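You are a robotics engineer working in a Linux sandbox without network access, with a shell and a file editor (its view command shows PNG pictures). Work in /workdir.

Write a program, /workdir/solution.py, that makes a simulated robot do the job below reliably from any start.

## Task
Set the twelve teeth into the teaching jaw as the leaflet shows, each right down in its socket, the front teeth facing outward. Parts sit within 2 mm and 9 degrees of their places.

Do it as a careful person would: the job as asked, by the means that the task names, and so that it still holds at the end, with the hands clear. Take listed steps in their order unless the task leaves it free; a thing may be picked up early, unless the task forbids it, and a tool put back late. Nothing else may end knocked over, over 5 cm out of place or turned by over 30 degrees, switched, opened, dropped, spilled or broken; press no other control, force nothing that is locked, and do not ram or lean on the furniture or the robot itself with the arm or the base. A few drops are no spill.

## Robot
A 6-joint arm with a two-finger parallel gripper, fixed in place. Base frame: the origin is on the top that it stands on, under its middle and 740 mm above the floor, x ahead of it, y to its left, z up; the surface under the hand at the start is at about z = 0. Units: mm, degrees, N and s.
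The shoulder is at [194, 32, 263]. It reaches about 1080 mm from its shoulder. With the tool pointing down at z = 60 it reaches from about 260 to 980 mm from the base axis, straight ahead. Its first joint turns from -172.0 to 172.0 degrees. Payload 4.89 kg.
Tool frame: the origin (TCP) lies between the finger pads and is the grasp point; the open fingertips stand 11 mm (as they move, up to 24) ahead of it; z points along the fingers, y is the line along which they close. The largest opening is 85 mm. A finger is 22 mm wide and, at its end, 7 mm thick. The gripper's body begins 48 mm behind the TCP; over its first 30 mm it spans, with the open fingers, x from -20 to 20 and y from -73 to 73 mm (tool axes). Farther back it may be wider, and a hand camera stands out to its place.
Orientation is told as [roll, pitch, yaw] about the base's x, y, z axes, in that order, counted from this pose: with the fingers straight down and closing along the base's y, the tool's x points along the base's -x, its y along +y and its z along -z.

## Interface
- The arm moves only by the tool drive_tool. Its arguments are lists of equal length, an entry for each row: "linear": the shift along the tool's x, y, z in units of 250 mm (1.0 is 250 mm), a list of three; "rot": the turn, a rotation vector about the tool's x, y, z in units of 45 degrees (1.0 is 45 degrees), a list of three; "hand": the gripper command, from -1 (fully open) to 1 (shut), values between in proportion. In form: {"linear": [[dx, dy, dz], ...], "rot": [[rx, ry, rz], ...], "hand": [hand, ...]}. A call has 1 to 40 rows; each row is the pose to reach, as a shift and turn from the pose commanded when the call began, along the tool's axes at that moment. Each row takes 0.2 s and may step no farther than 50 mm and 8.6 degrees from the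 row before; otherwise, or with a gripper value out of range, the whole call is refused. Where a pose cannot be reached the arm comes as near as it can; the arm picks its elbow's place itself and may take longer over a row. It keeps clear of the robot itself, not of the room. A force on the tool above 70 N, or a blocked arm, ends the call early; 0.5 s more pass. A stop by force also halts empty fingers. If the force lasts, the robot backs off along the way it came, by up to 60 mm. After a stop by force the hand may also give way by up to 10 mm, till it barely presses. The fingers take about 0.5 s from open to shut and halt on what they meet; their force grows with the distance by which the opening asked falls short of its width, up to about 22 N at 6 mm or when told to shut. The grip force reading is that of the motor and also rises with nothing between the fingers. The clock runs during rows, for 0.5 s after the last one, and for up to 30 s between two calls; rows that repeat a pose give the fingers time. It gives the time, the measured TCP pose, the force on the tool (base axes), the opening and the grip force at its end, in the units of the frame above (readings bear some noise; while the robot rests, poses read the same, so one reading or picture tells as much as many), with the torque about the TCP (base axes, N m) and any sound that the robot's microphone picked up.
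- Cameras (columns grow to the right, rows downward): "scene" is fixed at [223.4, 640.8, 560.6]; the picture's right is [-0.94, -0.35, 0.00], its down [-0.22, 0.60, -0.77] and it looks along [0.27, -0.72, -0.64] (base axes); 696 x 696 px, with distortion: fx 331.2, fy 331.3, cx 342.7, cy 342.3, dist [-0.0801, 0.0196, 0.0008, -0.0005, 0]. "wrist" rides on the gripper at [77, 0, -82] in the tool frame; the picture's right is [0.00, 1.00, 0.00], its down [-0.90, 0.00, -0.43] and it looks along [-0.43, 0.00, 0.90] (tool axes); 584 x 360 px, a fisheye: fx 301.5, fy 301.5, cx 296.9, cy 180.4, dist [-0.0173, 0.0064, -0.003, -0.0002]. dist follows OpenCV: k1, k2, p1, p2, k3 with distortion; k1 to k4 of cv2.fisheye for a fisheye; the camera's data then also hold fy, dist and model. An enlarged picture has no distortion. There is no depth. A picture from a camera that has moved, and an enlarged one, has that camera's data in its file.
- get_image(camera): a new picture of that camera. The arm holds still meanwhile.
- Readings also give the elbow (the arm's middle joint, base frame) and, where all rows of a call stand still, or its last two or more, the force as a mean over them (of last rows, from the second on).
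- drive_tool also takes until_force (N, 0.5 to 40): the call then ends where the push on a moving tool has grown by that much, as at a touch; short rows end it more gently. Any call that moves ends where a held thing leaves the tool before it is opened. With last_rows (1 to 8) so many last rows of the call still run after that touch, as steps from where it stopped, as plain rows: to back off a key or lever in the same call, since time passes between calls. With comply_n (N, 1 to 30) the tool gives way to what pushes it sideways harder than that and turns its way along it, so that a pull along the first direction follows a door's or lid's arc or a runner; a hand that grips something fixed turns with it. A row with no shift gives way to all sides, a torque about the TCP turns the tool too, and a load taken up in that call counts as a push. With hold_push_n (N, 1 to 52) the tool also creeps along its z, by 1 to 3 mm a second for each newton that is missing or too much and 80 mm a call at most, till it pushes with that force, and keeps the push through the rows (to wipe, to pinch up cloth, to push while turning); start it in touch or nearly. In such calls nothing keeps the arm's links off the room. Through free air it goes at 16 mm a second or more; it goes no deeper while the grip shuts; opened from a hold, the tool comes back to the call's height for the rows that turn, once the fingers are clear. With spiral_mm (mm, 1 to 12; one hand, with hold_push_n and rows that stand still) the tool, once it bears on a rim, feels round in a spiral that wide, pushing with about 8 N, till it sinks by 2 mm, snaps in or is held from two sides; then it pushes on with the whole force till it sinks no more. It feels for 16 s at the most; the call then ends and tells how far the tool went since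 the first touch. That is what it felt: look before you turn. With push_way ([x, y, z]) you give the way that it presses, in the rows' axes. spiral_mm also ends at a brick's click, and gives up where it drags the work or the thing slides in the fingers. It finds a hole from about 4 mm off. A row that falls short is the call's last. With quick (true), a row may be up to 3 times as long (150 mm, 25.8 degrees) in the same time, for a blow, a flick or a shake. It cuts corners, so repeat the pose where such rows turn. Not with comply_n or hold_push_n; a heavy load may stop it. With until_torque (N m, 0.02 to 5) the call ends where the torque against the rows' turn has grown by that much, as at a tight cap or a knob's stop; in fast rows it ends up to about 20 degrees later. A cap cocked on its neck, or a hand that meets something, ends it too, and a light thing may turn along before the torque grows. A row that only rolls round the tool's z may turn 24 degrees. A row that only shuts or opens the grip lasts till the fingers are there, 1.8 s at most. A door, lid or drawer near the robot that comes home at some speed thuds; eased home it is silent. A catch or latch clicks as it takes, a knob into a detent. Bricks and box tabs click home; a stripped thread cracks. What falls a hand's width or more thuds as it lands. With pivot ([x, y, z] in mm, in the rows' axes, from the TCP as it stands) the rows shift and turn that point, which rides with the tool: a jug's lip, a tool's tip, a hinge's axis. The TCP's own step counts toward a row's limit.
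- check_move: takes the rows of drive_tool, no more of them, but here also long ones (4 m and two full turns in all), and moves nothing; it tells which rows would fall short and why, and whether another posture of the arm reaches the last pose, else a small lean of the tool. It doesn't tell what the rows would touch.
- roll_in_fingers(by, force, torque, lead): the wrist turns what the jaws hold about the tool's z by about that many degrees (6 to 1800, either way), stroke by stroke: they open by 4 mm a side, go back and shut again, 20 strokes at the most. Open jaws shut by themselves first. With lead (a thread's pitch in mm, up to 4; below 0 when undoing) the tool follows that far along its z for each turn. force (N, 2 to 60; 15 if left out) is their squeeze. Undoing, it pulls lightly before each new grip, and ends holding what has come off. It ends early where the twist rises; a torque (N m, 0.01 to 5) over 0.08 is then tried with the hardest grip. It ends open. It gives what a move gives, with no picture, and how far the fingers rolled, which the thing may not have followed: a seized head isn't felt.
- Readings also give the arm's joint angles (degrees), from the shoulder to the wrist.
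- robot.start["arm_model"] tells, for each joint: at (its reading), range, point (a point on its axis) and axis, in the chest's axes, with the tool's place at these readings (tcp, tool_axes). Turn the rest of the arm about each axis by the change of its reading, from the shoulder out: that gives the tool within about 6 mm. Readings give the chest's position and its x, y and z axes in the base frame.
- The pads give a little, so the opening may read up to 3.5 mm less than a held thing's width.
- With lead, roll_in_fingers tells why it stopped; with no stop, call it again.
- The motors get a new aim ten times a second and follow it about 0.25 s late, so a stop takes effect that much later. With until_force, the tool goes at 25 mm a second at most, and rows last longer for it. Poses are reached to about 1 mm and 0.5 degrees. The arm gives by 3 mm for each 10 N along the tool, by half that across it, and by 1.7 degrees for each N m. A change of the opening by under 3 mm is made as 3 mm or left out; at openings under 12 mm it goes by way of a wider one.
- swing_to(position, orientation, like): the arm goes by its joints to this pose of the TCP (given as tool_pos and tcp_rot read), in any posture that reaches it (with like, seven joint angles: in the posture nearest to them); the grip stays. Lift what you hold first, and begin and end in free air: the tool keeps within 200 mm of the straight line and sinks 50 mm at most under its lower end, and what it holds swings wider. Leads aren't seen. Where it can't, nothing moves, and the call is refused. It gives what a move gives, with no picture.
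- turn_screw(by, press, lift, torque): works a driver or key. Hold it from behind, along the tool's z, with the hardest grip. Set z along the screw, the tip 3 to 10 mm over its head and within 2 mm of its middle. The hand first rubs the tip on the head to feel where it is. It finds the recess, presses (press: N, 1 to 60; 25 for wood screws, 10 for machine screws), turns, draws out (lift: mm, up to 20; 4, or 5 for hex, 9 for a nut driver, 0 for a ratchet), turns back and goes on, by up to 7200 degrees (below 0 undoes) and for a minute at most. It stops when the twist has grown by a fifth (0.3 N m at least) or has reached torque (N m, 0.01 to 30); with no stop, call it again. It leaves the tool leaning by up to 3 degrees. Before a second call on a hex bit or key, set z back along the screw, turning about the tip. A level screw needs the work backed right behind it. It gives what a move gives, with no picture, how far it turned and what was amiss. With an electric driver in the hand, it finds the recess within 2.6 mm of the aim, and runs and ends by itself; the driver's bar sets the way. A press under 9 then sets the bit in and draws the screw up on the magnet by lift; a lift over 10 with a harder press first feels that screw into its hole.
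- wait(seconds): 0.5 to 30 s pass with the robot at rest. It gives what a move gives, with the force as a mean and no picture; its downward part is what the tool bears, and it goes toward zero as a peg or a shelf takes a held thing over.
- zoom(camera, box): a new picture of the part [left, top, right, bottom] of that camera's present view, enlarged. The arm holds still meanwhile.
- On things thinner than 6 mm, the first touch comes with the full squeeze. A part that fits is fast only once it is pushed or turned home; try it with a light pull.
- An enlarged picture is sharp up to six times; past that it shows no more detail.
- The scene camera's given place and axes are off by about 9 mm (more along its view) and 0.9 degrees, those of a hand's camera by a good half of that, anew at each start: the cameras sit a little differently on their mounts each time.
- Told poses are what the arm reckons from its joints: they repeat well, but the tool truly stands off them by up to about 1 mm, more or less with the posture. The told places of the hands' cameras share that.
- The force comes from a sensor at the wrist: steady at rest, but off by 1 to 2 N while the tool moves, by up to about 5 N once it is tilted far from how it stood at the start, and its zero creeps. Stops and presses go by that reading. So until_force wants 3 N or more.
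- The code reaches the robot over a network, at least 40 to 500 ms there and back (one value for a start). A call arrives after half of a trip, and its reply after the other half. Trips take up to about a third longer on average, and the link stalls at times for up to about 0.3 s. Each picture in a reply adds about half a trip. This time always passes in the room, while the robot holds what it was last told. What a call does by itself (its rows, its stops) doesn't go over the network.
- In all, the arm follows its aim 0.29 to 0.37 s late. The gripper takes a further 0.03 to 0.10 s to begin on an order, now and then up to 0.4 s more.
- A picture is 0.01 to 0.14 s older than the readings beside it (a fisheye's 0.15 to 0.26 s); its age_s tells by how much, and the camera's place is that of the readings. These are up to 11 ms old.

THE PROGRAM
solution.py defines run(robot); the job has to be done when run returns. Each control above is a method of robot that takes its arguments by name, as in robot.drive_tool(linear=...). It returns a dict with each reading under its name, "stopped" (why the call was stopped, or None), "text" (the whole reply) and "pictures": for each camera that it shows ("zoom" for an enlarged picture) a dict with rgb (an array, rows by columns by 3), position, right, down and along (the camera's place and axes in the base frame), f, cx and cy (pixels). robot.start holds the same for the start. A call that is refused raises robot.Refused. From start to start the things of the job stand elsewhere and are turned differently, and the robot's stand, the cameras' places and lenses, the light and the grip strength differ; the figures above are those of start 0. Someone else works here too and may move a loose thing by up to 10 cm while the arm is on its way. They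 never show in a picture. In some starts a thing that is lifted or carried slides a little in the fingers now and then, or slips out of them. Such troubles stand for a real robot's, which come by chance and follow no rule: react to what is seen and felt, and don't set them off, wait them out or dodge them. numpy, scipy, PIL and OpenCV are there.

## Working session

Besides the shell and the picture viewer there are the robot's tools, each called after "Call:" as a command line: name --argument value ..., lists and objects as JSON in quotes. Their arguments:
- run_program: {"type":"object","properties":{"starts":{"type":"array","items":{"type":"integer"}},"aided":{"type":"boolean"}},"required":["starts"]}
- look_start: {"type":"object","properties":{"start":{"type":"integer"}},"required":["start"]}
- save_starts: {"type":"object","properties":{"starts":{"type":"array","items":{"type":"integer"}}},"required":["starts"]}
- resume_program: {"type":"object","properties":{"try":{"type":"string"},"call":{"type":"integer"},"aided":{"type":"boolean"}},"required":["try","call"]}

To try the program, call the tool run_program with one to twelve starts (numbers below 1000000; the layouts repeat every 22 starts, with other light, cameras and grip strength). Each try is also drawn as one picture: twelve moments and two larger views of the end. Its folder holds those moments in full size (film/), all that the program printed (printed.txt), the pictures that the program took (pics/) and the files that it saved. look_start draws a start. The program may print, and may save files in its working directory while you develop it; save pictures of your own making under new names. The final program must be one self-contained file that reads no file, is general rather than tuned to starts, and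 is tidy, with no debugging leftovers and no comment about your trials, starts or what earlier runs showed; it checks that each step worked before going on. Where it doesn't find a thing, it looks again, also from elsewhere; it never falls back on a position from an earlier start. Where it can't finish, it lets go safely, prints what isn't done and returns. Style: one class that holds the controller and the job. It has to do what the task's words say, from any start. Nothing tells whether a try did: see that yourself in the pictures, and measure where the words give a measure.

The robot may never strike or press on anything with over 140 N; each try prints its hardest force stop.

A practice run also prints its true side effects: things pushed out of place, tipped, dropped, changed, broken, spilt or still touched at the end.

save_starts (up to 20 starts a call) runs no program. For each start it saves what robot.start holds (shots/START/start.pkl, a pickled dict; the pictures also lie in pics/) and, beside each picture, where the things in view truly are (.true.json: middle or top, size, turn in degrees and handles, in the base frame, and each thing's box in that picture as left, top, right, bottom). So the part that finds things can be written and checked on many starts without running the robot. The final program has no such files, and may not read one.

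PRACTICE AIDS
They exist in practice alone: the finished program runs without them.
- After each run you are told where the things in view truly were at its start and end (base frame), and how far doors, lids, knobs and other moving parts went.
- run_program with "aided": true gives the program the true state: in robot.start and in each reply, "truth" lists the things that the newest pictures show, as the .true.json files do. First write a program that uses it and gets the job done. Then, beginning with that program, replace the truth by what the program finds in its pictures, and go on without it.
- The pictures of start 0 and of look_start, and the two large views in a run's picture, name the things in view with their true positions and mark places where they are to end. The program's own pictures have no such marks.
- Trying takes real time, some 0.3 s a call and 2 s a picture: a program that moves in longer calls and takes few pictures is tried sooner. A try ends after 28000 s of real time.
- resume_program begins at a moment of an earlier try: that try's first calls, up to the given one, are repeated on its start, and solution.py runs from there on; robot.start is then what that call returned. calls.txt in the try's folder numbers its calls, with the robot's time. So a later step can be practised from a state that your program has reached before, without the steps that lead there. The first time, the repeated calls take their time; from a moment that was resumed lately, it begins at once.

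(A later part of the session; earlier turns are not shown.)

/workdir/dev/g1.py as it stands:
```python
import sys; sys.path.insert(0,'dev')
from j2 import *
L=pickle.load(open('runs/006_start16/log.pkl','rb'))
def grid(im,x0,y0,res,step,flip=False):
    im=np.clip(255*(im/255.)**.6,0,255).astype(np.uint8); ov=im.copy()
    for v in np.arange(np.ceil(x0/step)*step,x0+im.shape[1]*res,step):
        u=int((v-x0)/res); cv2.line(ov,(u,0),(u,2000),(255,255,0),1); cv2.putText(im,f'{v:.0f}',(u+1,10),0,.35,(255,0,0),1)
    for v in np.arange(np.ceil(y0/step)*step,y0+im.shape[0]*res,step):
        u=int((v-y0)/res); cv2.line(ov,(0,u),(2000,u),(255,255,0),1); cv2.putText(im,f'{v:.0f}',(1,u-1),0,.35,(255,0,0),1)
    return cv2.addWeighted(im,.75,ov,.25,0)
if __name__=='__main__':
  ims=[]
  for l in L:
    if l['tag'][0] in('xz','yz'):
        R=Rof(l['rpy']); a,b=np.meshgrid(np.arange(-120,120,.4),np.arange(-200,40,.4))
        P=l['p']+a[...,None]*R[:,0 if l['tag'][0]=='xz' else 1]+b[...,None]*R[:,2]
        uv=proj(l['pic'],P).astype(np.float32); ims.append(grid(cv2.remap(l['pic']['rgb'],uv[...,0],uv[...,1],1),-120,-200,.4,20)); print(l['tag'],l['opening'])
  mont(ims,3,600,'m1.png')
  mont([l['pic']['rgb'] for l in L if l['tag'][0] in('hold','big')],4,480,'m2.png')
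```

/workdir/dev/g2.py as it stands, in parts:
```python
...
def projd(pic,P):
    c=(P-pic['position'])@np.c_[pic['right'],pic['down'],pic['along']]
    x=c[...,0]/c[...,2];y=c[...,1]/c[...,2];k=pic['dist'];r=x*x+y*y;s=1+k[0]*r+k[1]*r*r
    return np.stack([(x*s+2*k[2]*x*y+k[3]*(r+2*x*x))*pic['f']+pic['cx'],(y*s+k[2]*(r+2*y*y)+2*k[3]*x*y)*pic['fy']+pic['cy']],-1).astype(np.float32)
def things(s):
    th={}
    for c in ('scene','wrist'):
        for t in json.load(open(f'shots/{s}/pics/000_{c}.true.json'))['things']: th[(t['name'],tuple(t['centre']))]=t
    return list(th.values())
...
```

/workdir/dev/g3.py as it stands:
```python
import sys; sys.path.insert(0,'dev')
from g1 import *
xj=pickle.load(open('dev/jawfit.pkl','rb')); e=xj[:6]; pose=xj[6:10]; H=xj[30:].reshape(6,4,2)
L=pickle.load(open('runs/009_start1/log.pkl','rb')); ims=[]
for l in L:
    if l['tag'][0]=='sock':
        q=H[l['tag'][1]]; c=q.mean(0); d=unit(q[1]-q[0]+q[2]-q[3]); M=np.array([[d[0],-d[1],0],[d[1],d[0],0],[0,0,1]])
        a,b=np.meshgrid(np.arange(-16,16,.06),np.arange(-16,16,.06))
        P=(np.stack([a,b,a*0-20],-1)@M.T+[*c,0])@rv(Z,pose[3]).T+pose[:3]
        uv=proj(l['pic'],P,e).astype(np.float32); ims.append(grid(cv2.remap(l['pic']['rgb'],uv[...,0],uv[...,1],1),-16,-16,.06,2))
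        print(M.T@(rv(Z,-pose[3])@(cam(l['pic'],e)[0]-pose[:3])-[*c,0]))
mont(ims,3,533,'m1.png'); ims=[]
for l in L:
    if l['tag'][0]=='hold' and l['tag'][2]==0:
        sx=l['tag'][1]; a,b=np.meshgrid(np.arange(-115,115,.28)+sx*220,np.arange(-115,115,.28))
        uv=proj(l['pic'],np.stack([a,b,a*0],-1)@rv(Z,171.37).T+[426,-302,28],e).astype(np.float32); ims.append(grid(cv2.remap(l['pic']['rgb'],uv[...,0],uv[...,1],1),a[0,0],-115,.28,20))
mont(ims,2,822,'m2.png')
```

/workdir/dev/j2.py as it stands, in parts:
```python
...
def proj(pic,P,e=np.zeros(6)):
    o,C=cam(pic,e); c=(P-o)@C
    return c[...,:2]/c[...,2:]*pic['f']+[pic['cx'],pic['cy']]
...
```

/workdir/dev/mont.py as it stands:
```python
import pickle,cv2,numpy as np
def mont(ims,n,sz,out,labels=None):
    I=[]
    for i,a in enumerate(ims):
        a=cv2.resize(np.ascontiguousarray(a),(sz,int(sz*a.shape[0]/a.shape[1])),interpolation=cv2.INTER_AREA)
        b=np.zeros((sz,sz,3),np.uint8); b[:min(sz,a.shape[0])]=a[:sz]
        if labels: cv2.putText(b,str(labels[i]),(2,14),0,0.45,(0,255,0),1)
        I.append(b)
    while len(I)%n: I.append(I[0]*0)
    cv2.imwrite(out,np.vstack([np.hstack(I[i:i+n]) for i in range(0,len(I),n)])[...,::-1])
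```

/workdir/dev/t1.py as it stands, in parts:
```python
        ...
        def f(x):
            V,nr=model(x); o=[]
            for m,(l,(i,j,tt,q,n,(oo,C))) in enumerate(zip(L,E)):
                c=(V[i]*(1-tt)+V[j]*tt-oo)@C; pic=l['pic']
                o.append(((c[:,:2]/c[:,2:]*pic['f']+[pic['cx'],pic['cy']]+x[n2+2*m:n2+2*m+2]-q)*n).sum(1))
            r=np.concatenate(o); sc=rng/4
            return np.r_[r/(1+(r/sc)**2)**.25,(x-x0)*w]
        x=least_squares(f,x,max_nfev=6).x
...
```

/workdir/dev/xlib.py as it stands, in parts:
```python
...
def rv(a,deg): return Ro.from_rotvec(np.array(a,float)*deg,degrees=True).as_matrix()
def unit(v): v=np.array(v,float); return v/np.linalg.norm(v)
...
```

View /workdir/m1.png

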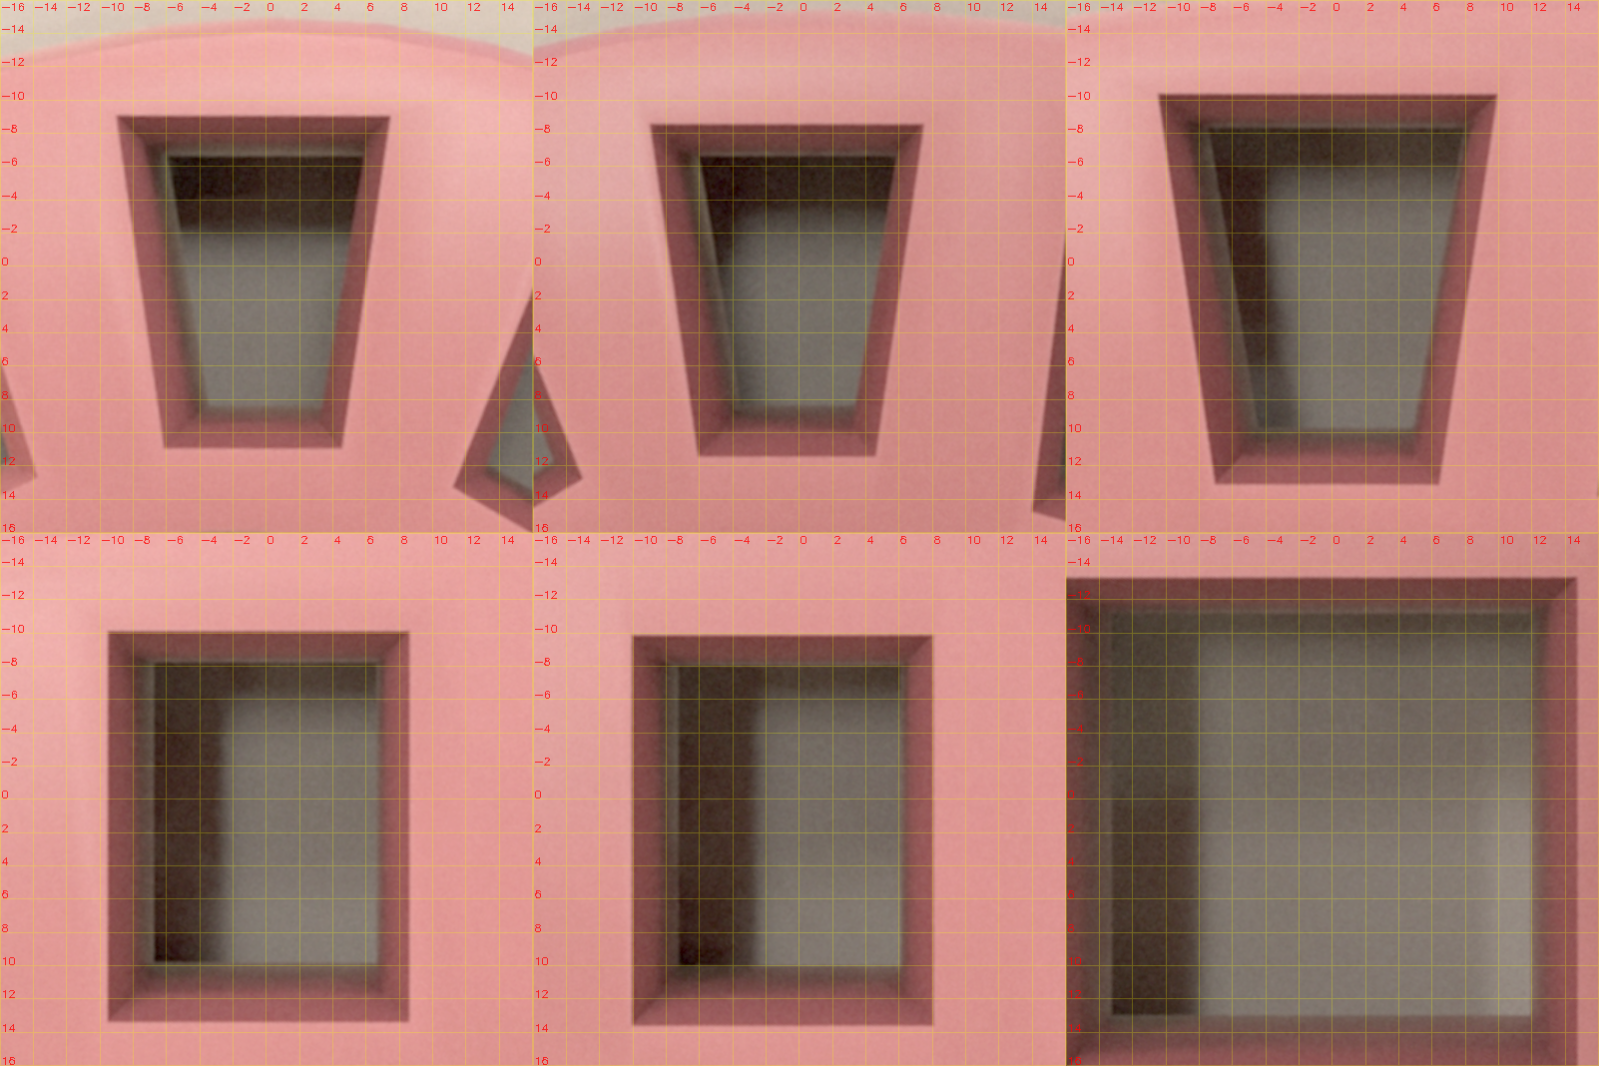

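View /workdir/m2.png

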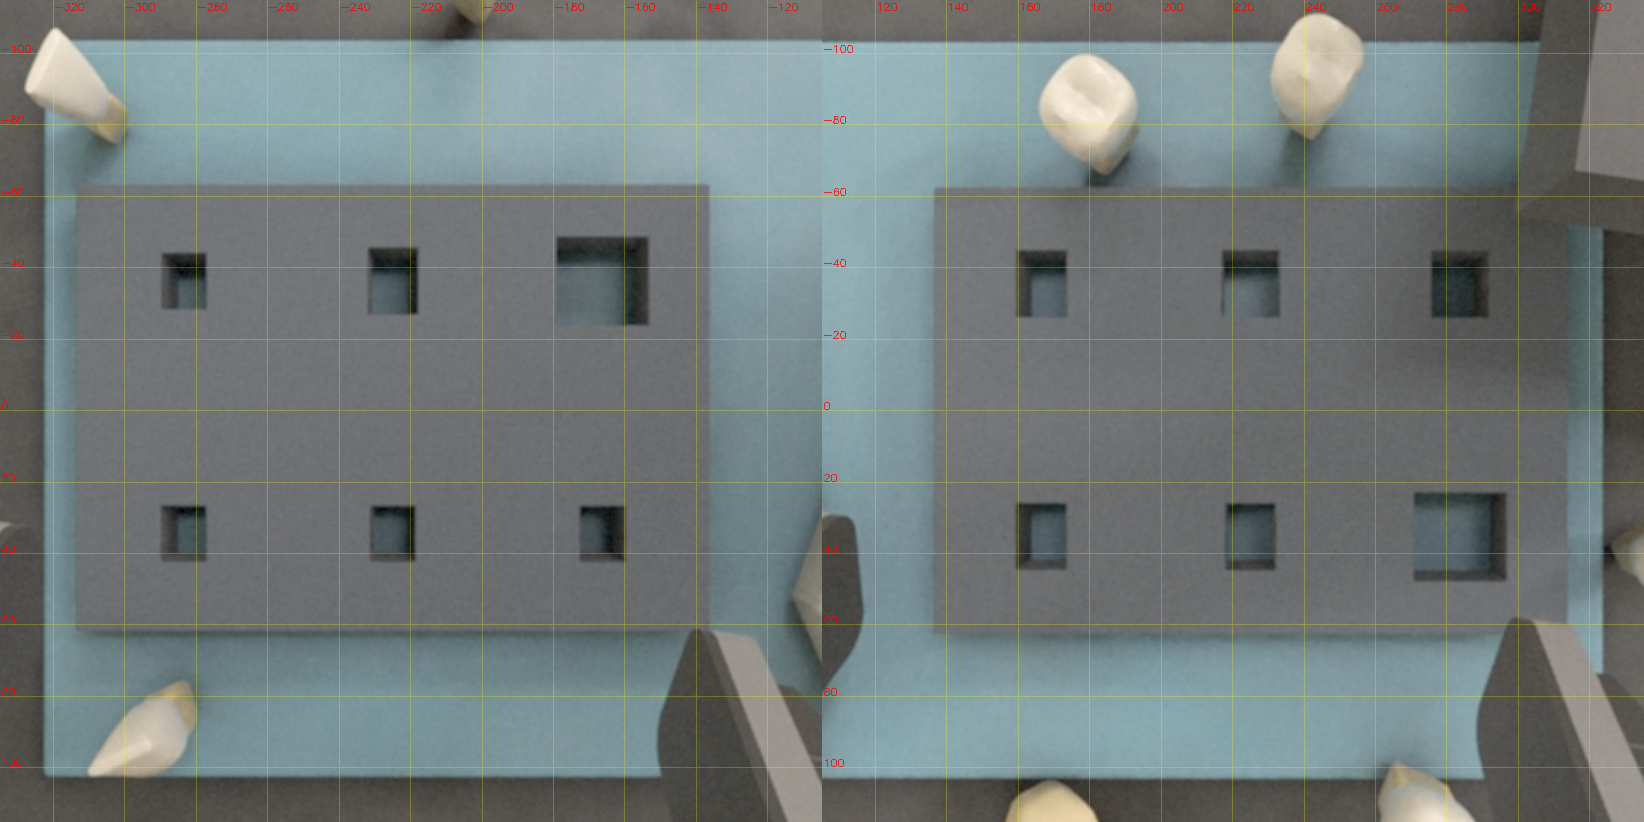

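```bash
cd /workdir; cat > dev/j3.py <<'E'
import sys; sys.path.insert(0,'dev')
from j2 import *
np.set_printoptions(suppress=True,linewidth=160,precision=2)
x=pickle.load(open('dev/jawfit.pkl','rb')); x[30:]*=.987; x[[2,12,22]]+=3.4
R=[[l for l in pickle.load(open(f'runs/005_start{s}/log.pkl','rb')) if l['tag'][0]=='jaw'] for s in (1,14,2)]
R[0]+=[l for l in pickle.load(open('runs/009_start1/log.pkl','rb')) if l['tag'][0] in('sock',)]
def full(H): return np.concatenate([H,(H*[-1,1])[:,[1,0,3,2]]])
def W(P,pose): return np.concatenate([P,P[...,:1]*0],-1)@rv(Z,pose[3]).T+pose[:3]
x=np.r_[x,0]; x0=x.copy(); t=np.array([.2,.35,.5,.65,.8])[:,None]
for it,rng in enumerate((4,2.5,2,2)):
    E2=[]
    for k,L in enumerate(R):
      for l in L:
        M=full(x[30:-1].reshape(6,4,2)); uv=proj(l['pic'],W(M,x[k*10+6:k*10+10]),x[k*10:k*10+6]); a=uv;b=np.roll(uv,-1,1)
        d=(b-a)/np.linalg.norm(b-a,axis=-1,keepdims=True); n=d[...,::-1]*[1,-1]; n*=np.sign((((a+b)/2-uv.mean(1,keepdims=True))*n).sum(-1,keepdims=True))
        p=a[:,:,None]+(b-a)[:,:,None]*t; r=rng*(3 if l['tag'][0]=='sock' else 1)
        s=np.arange(-r,r+.01,.25); S=p[:,:,:,None]+n[:,:,None,None]*s[:,None]
        im=gaussian_filter(l['pic']['rgb'][...,0].astype(float),.8)
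        v=map_coordinates(im,[S[...,1],S[...,0]],order=3); g=np.gradient(v,axis=-1)
        i=g.argmax(-1); ii=np.clip(i,1,len(s)-2); tk=lambda o:np.take_along_axis(g,(ii+o)[...,None],-1)[...,0]
        off=s[ii]+.25*.5*(tk(-1)-tk(1))/(tk(-1)-2*tk(0)+tk(1)-1e-9); ok=(i==ii)&(tk(0)>1.5)&(p.min(-1)>15)&(p.max(-1)<570)
        E2.append((k,l,ok,p+n[:,:,None]*off[...,None],n))
    def f3(x,ret=False):
        M=full(x[30:-1].reshape(6,4,2)); o=[]
        for k,l,ok,p,n in E2:
            pic=dict(l['pic']); pic['f']*=1+x[-1]/100*FREE
            uv=proj(pic,W(M,x[k*10+6:k*10+10]),x[k*10:k*10+6]); a=uv;b=np.roll(uv,-1,1)
            o.append(((a[:,:,None]+(b-a)[:,:,None]*t-p)*n[:,:,None]).sum(-1)[ok]*(.5 if l['tag'][0]=='sock' else 1))
        return o if ret else np.concatenate(o+[(x-x0)*.003])
    FREE=1; xx=least_squares(f3,x,loss='soft_l1',f_scale=.5).x
    FREE=0; x=least_squares(f3,x,loss='soft_l1',f_scale=.5).x
print('focal %',xx[-1]); print(x[:30].reshape(3,10),np.round([np.std(o) for o in f3(x,True)],2))
H=x[30:-1].reshape(6,4,2)
for q in H:
    e=np.roll(q,-1,0)-q; d=unit(q[1]-q[0]+q[2]-q[3]); print(q.mean(0),np.degrees(np.arctan2(d[1],d[0])).round(1),np.linalg.norm(e,axis=1))
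pickle.dump(x[:-1],open('dev/jawfit2.pkl','wb'))
E
python3 dev/j3.py; sed -i "s/jawfit.pkl/jawfit2.pkl/; s/return np.r_\[r\/(1+(r\/sc)\*\*2)\*\*.25,(x-x0)\*w\]/cr=x[n1:n2].reshape(-1,5); ro=x[4:n1].reshape(-1,4); return np.r_[r\/(1+(r\/sc)**2)**.25,(x-x0)*w,(cr[:,2]+cr[:,3])*20*(nm in('mo','pr')),(ro[:,1]-ro[:,2])*20*(nm in('mo','pr')),(ro[2,1:]-ro[3,1:])*20,(cr[:-1,4]-2.9)*10]/" dev/t1.py; python3 dev/t1.py; sed -i 's/jawfit.pkl/jawfit2.pkl/' dev/g3.py; python3 dev/g3.py >/dev/null; cp m2.png hold.png
```

```text
focal % 0.009938024548646089
[[  -6.19    0.09   12.51   -0.48   -0.8    -0.34  425.86 -303.     49.84  171.38]
 [   0.56   -3.98   -2.45   -0.39    0.38    0.54  471.01 -359.98   50.26 -165.69]
 [  -0.04    2.03    7.9    -0.46   -0.28   -0.29  575.76 -266.36   49.68  164.95]] [0.3  0.18 0.31 0.33 0.21 0.26 0.22 0.31 0.29 0.26 0.92 0.7  0.28 0.93 0.26 0.32 0.16 0.35 0.26 0.33 0.18 0.22 0.22 0.18 0.3  0.24 0.54 0.43 0.31 0.36 0.32
 0.3  0.22]
[  9.71 -68.44] 12.9 [ 8.88 17.02 13.76 17.02]
[ 26.56 -58.97] 43.1 [ 8.95 17.09 13.8  17.05]
[ 39.56 -42.34] 58.5 [11.36 20.11 17.2  20.08]
[ 50.06 -21.83] 66.3 [15.3  19.93 15.29 19.84]
[58.56 -0.09] 70.6 [15.3  19.92 15.31 19.86]
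[67.44 27.86] 73.9 [26.93 25.91 26.91 25.89]
in [644.0, -209.0, 24.0] -70.0 [ 644.12 -209.03    0.01  -69.64] 0.30671036920023853 1.436591447820231
[[ 0.04  2.56  1.38  3.27]
 [ 4.58  3.97  2.31  5.39]
 [10.24  5.06  2.85  6.81]
 [20.19  5.05  2.85  6.8 ]]
[[20.48  5.47 -7.33  7.29  2.92]
 [23.09  6.33 -8.12  8.32  2.96]
 [26.78  6.99 -8.49  8.62  2.92]
 [32.27  7.75 -7.95  8.14  2.9 ]
 [37.79  8.21 -6.89  4.56  2.9 ]
 [43.01  8.31 -5.43  1.16  2.83]
 [46.66  8.2  -4.08 -1.33  2.8 ]
 [46.87  7.16 -3.99 -1.1   2.91]]
ca [659.0, -63.0, 27.0] 90.0 [659.06 -62.41   0.04  89.58] 0.2851858869660301 1.201091590500314
[[ 0.01  3.33  2.06  3.85]
 [ 4.24  5.25  3.28  6.36]
 [10.17  6.2   3.95  8.31]
 [20.04  6.26  3.98  8.27]]
[[ 20.2    7.05  -8.71   8.74   2.87]
 [ 23.41   8.35  -9.91  10.19   2.93]
 [ 27.56   9.17 -10.45  10.69   2.89]
 [ 34.41   9.89  -9.9   10.17   2.86]
 [ 41.47   9.76  -8.09   6.36   2.85]
 [ 46.11   7.32  -6.3    3.34   2.83]
 [ 51.93   2.67  -3.52  -0.02   2.89]
 [ 52.48   1.57  -2.82  -0.65   2.92]]
pr [596.0, -205.0, 22.0] -56.0 [ 595.82 -206.18    0.16  -56.43] 0.33891351027938776 1.3019526540258908
[[ 0.15  2.88  2.89  4.01]
 [ 5.16  4.72  4.74  6.66]
 [10.29  5.92  5.94  8.12]
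 [20.18  5.92  5.93  8.13]]
[[ 20.     6.54  -8.72   8.72   2.93]
 [ 23.55   8.02 -10.65  10.67   2.93]
 [ 27.57   9.24 -11.33  11.35   2.99]
 [ 33.67  10.19 -11.6   11.59   2.88]
 [ 37.71  10.04 -11.04  11.     2.87]
 [ 39.69   9.36  -9.97   9.97   2.88]
 [ 43.02   4.96  -8.44   8.43   3.2 ]
 [ 44.28   1.93  -7.96   7.96   4.26]]
mo [561.0, -150.0, 22.0] -11.0 [ 560.65 -149.94    0.03  -10.94] 0.31229961283057467 1.2077163780733131
[[-0.02  6.98  6.99  6.83]
 [10.32 12.01 12.03  8.65]
 [10.29 11.09 11.1  11.18]
 [20.29 11.1  11.12 11.16]]
[[ 20.    12.23 -11.54  11.54   2.89]
 [ 23.44  14.32 -13.98  13.97   2.89]
 [ 27.38  15.59 -15.03  15.     2.89]
 [ 32.27  16.15 -15.21  15.2    2.87]
 [ 36.44  15.95 -14.71  14.66   2.86]
 [ 38.38  15.14 -13.79  13.77   2.79]
 [ 41.    12.   -11.    11.     2.94]
 [ 42.72  10.01  -9.34   9.33   7.03]]
```

```bash
cd /workdir
cat > dev/g4.py <<'E'
import sys; sys.path.insert(0,'dev')
from g2 import *
ims=[]
for s in (22,1,2,4,5,6,7,8,9,12,14,18):
    pic=pickle.load(open(f'shots/{s}/start.pkl','rb'))['pictures']['scene']; T=things(s)
    b=[t for t in T if t['name']=='tooth board'][0]
    a,c=np.meshgrid(np.arange(-1000,1000,4.),np.arange(-500,600,4.))
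    P=np.stack([a,c,a*0-14],-1)@rv(Z,b['yaw']).T+b['centre']
    uv=projd(pic,P); uv[((P-pic['position'])@pic['along'])<.5*np.linalg.norm(P-pic['position'],axis=-1)]=-1; ims.append(grid(cv2.remap(pic['rgb'],uv[...,0],uv[...,1],1),-1000,-500,4,200))
cv2.imwrite('m1.png',np.vstack([np.hstack(ims[i:i+3]) for i in (0,3,6,9)])[...,::-1])
xj=pickle.load(open('dev/jawfit2.pkl','rb')); e=xj[:6]; ims=[]
for l in pickle.load(open('runs/009_start1/log.pkl','rb')):
    if l['tag'][0]=='big':
        im=l['pic']['rgb'].copy()
        for yt,col in ((0,(0,255,0)),(30,(255,0,0))):
            P=np.array([[-210,-96.5,0],[210,-96.5,0],[210,yt,265],[-210,yt,265]])@rv(Z,169).T+[421,-559,0]
            cv2.polylines(im,[np.int32(proj(l['pic'],P,e))],True,col,1)
        ims.append(im)
mont(ims,3,500,'m2.png'); cv2.imwrite('m1.png',np.vstack([cv2.imread('m1.png'),cv2.imread('m2.png')]))
E
python3 dev/g4.py
```

```text
(no output)
```

View /workdir/m1.png

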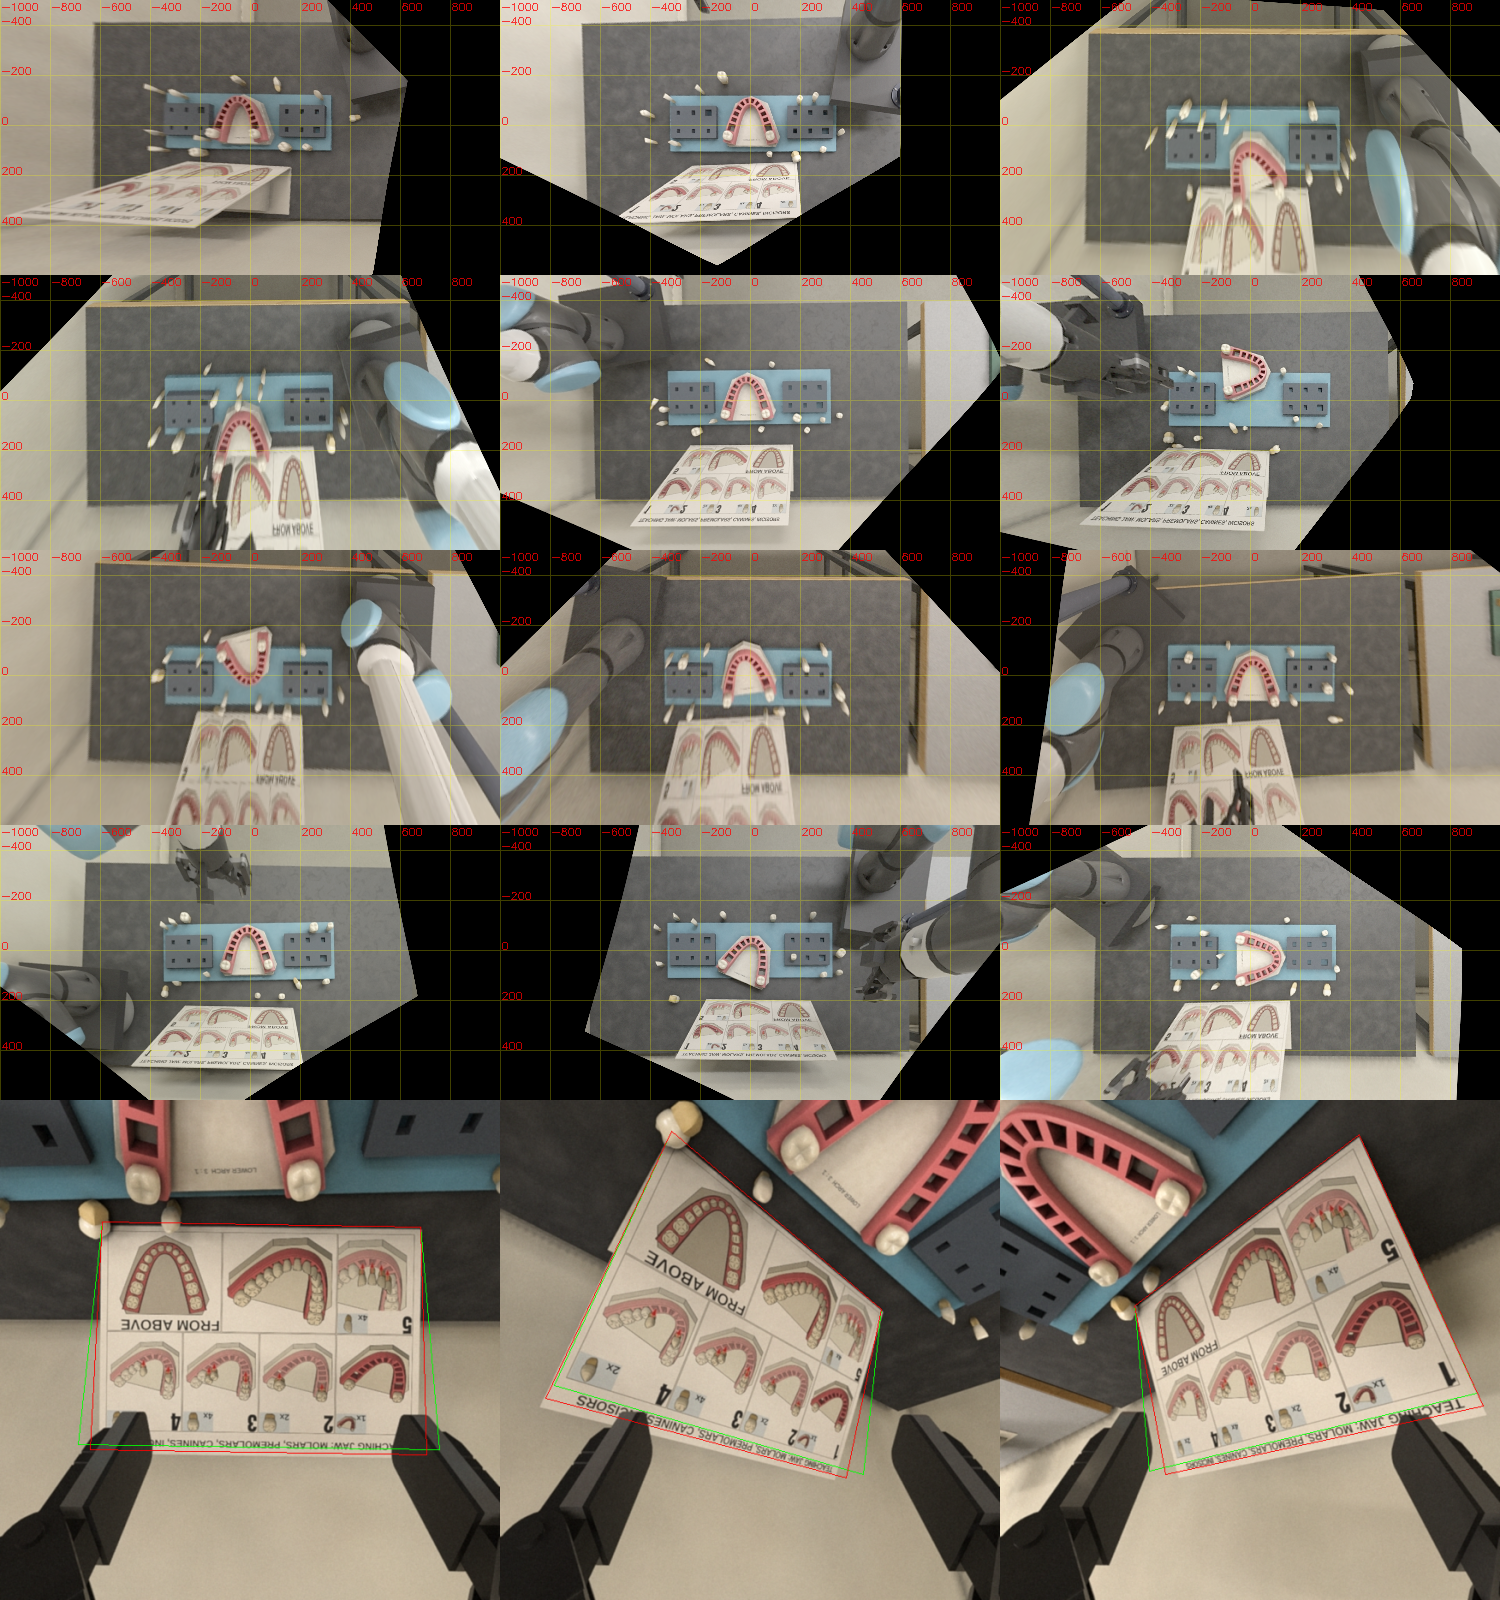

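```bash
cd /workdir; ls . dev runs
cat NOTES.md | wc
```

```text
.:
NOTES.md
dev
hold.png
m1.png
m2.png
ov.py
pics
runs
shots
solution.py
start0

dev:
e1.py
e2.py
e3.py
e4.py
g1.py
g2.py
g3.py
g4.py
j1.py
j2.py
j3.py
jawfit.pkl
jawfit2.pkl
mont.py
t1.py
toothfit.pkl
xlib.py

runs:
002_start1
003_start1
005_start1
005_start14
005_start2
006_start16
007_start15
007_start16
007_start2
007_start7
008_start15
009_start1
     14     377    2470
```

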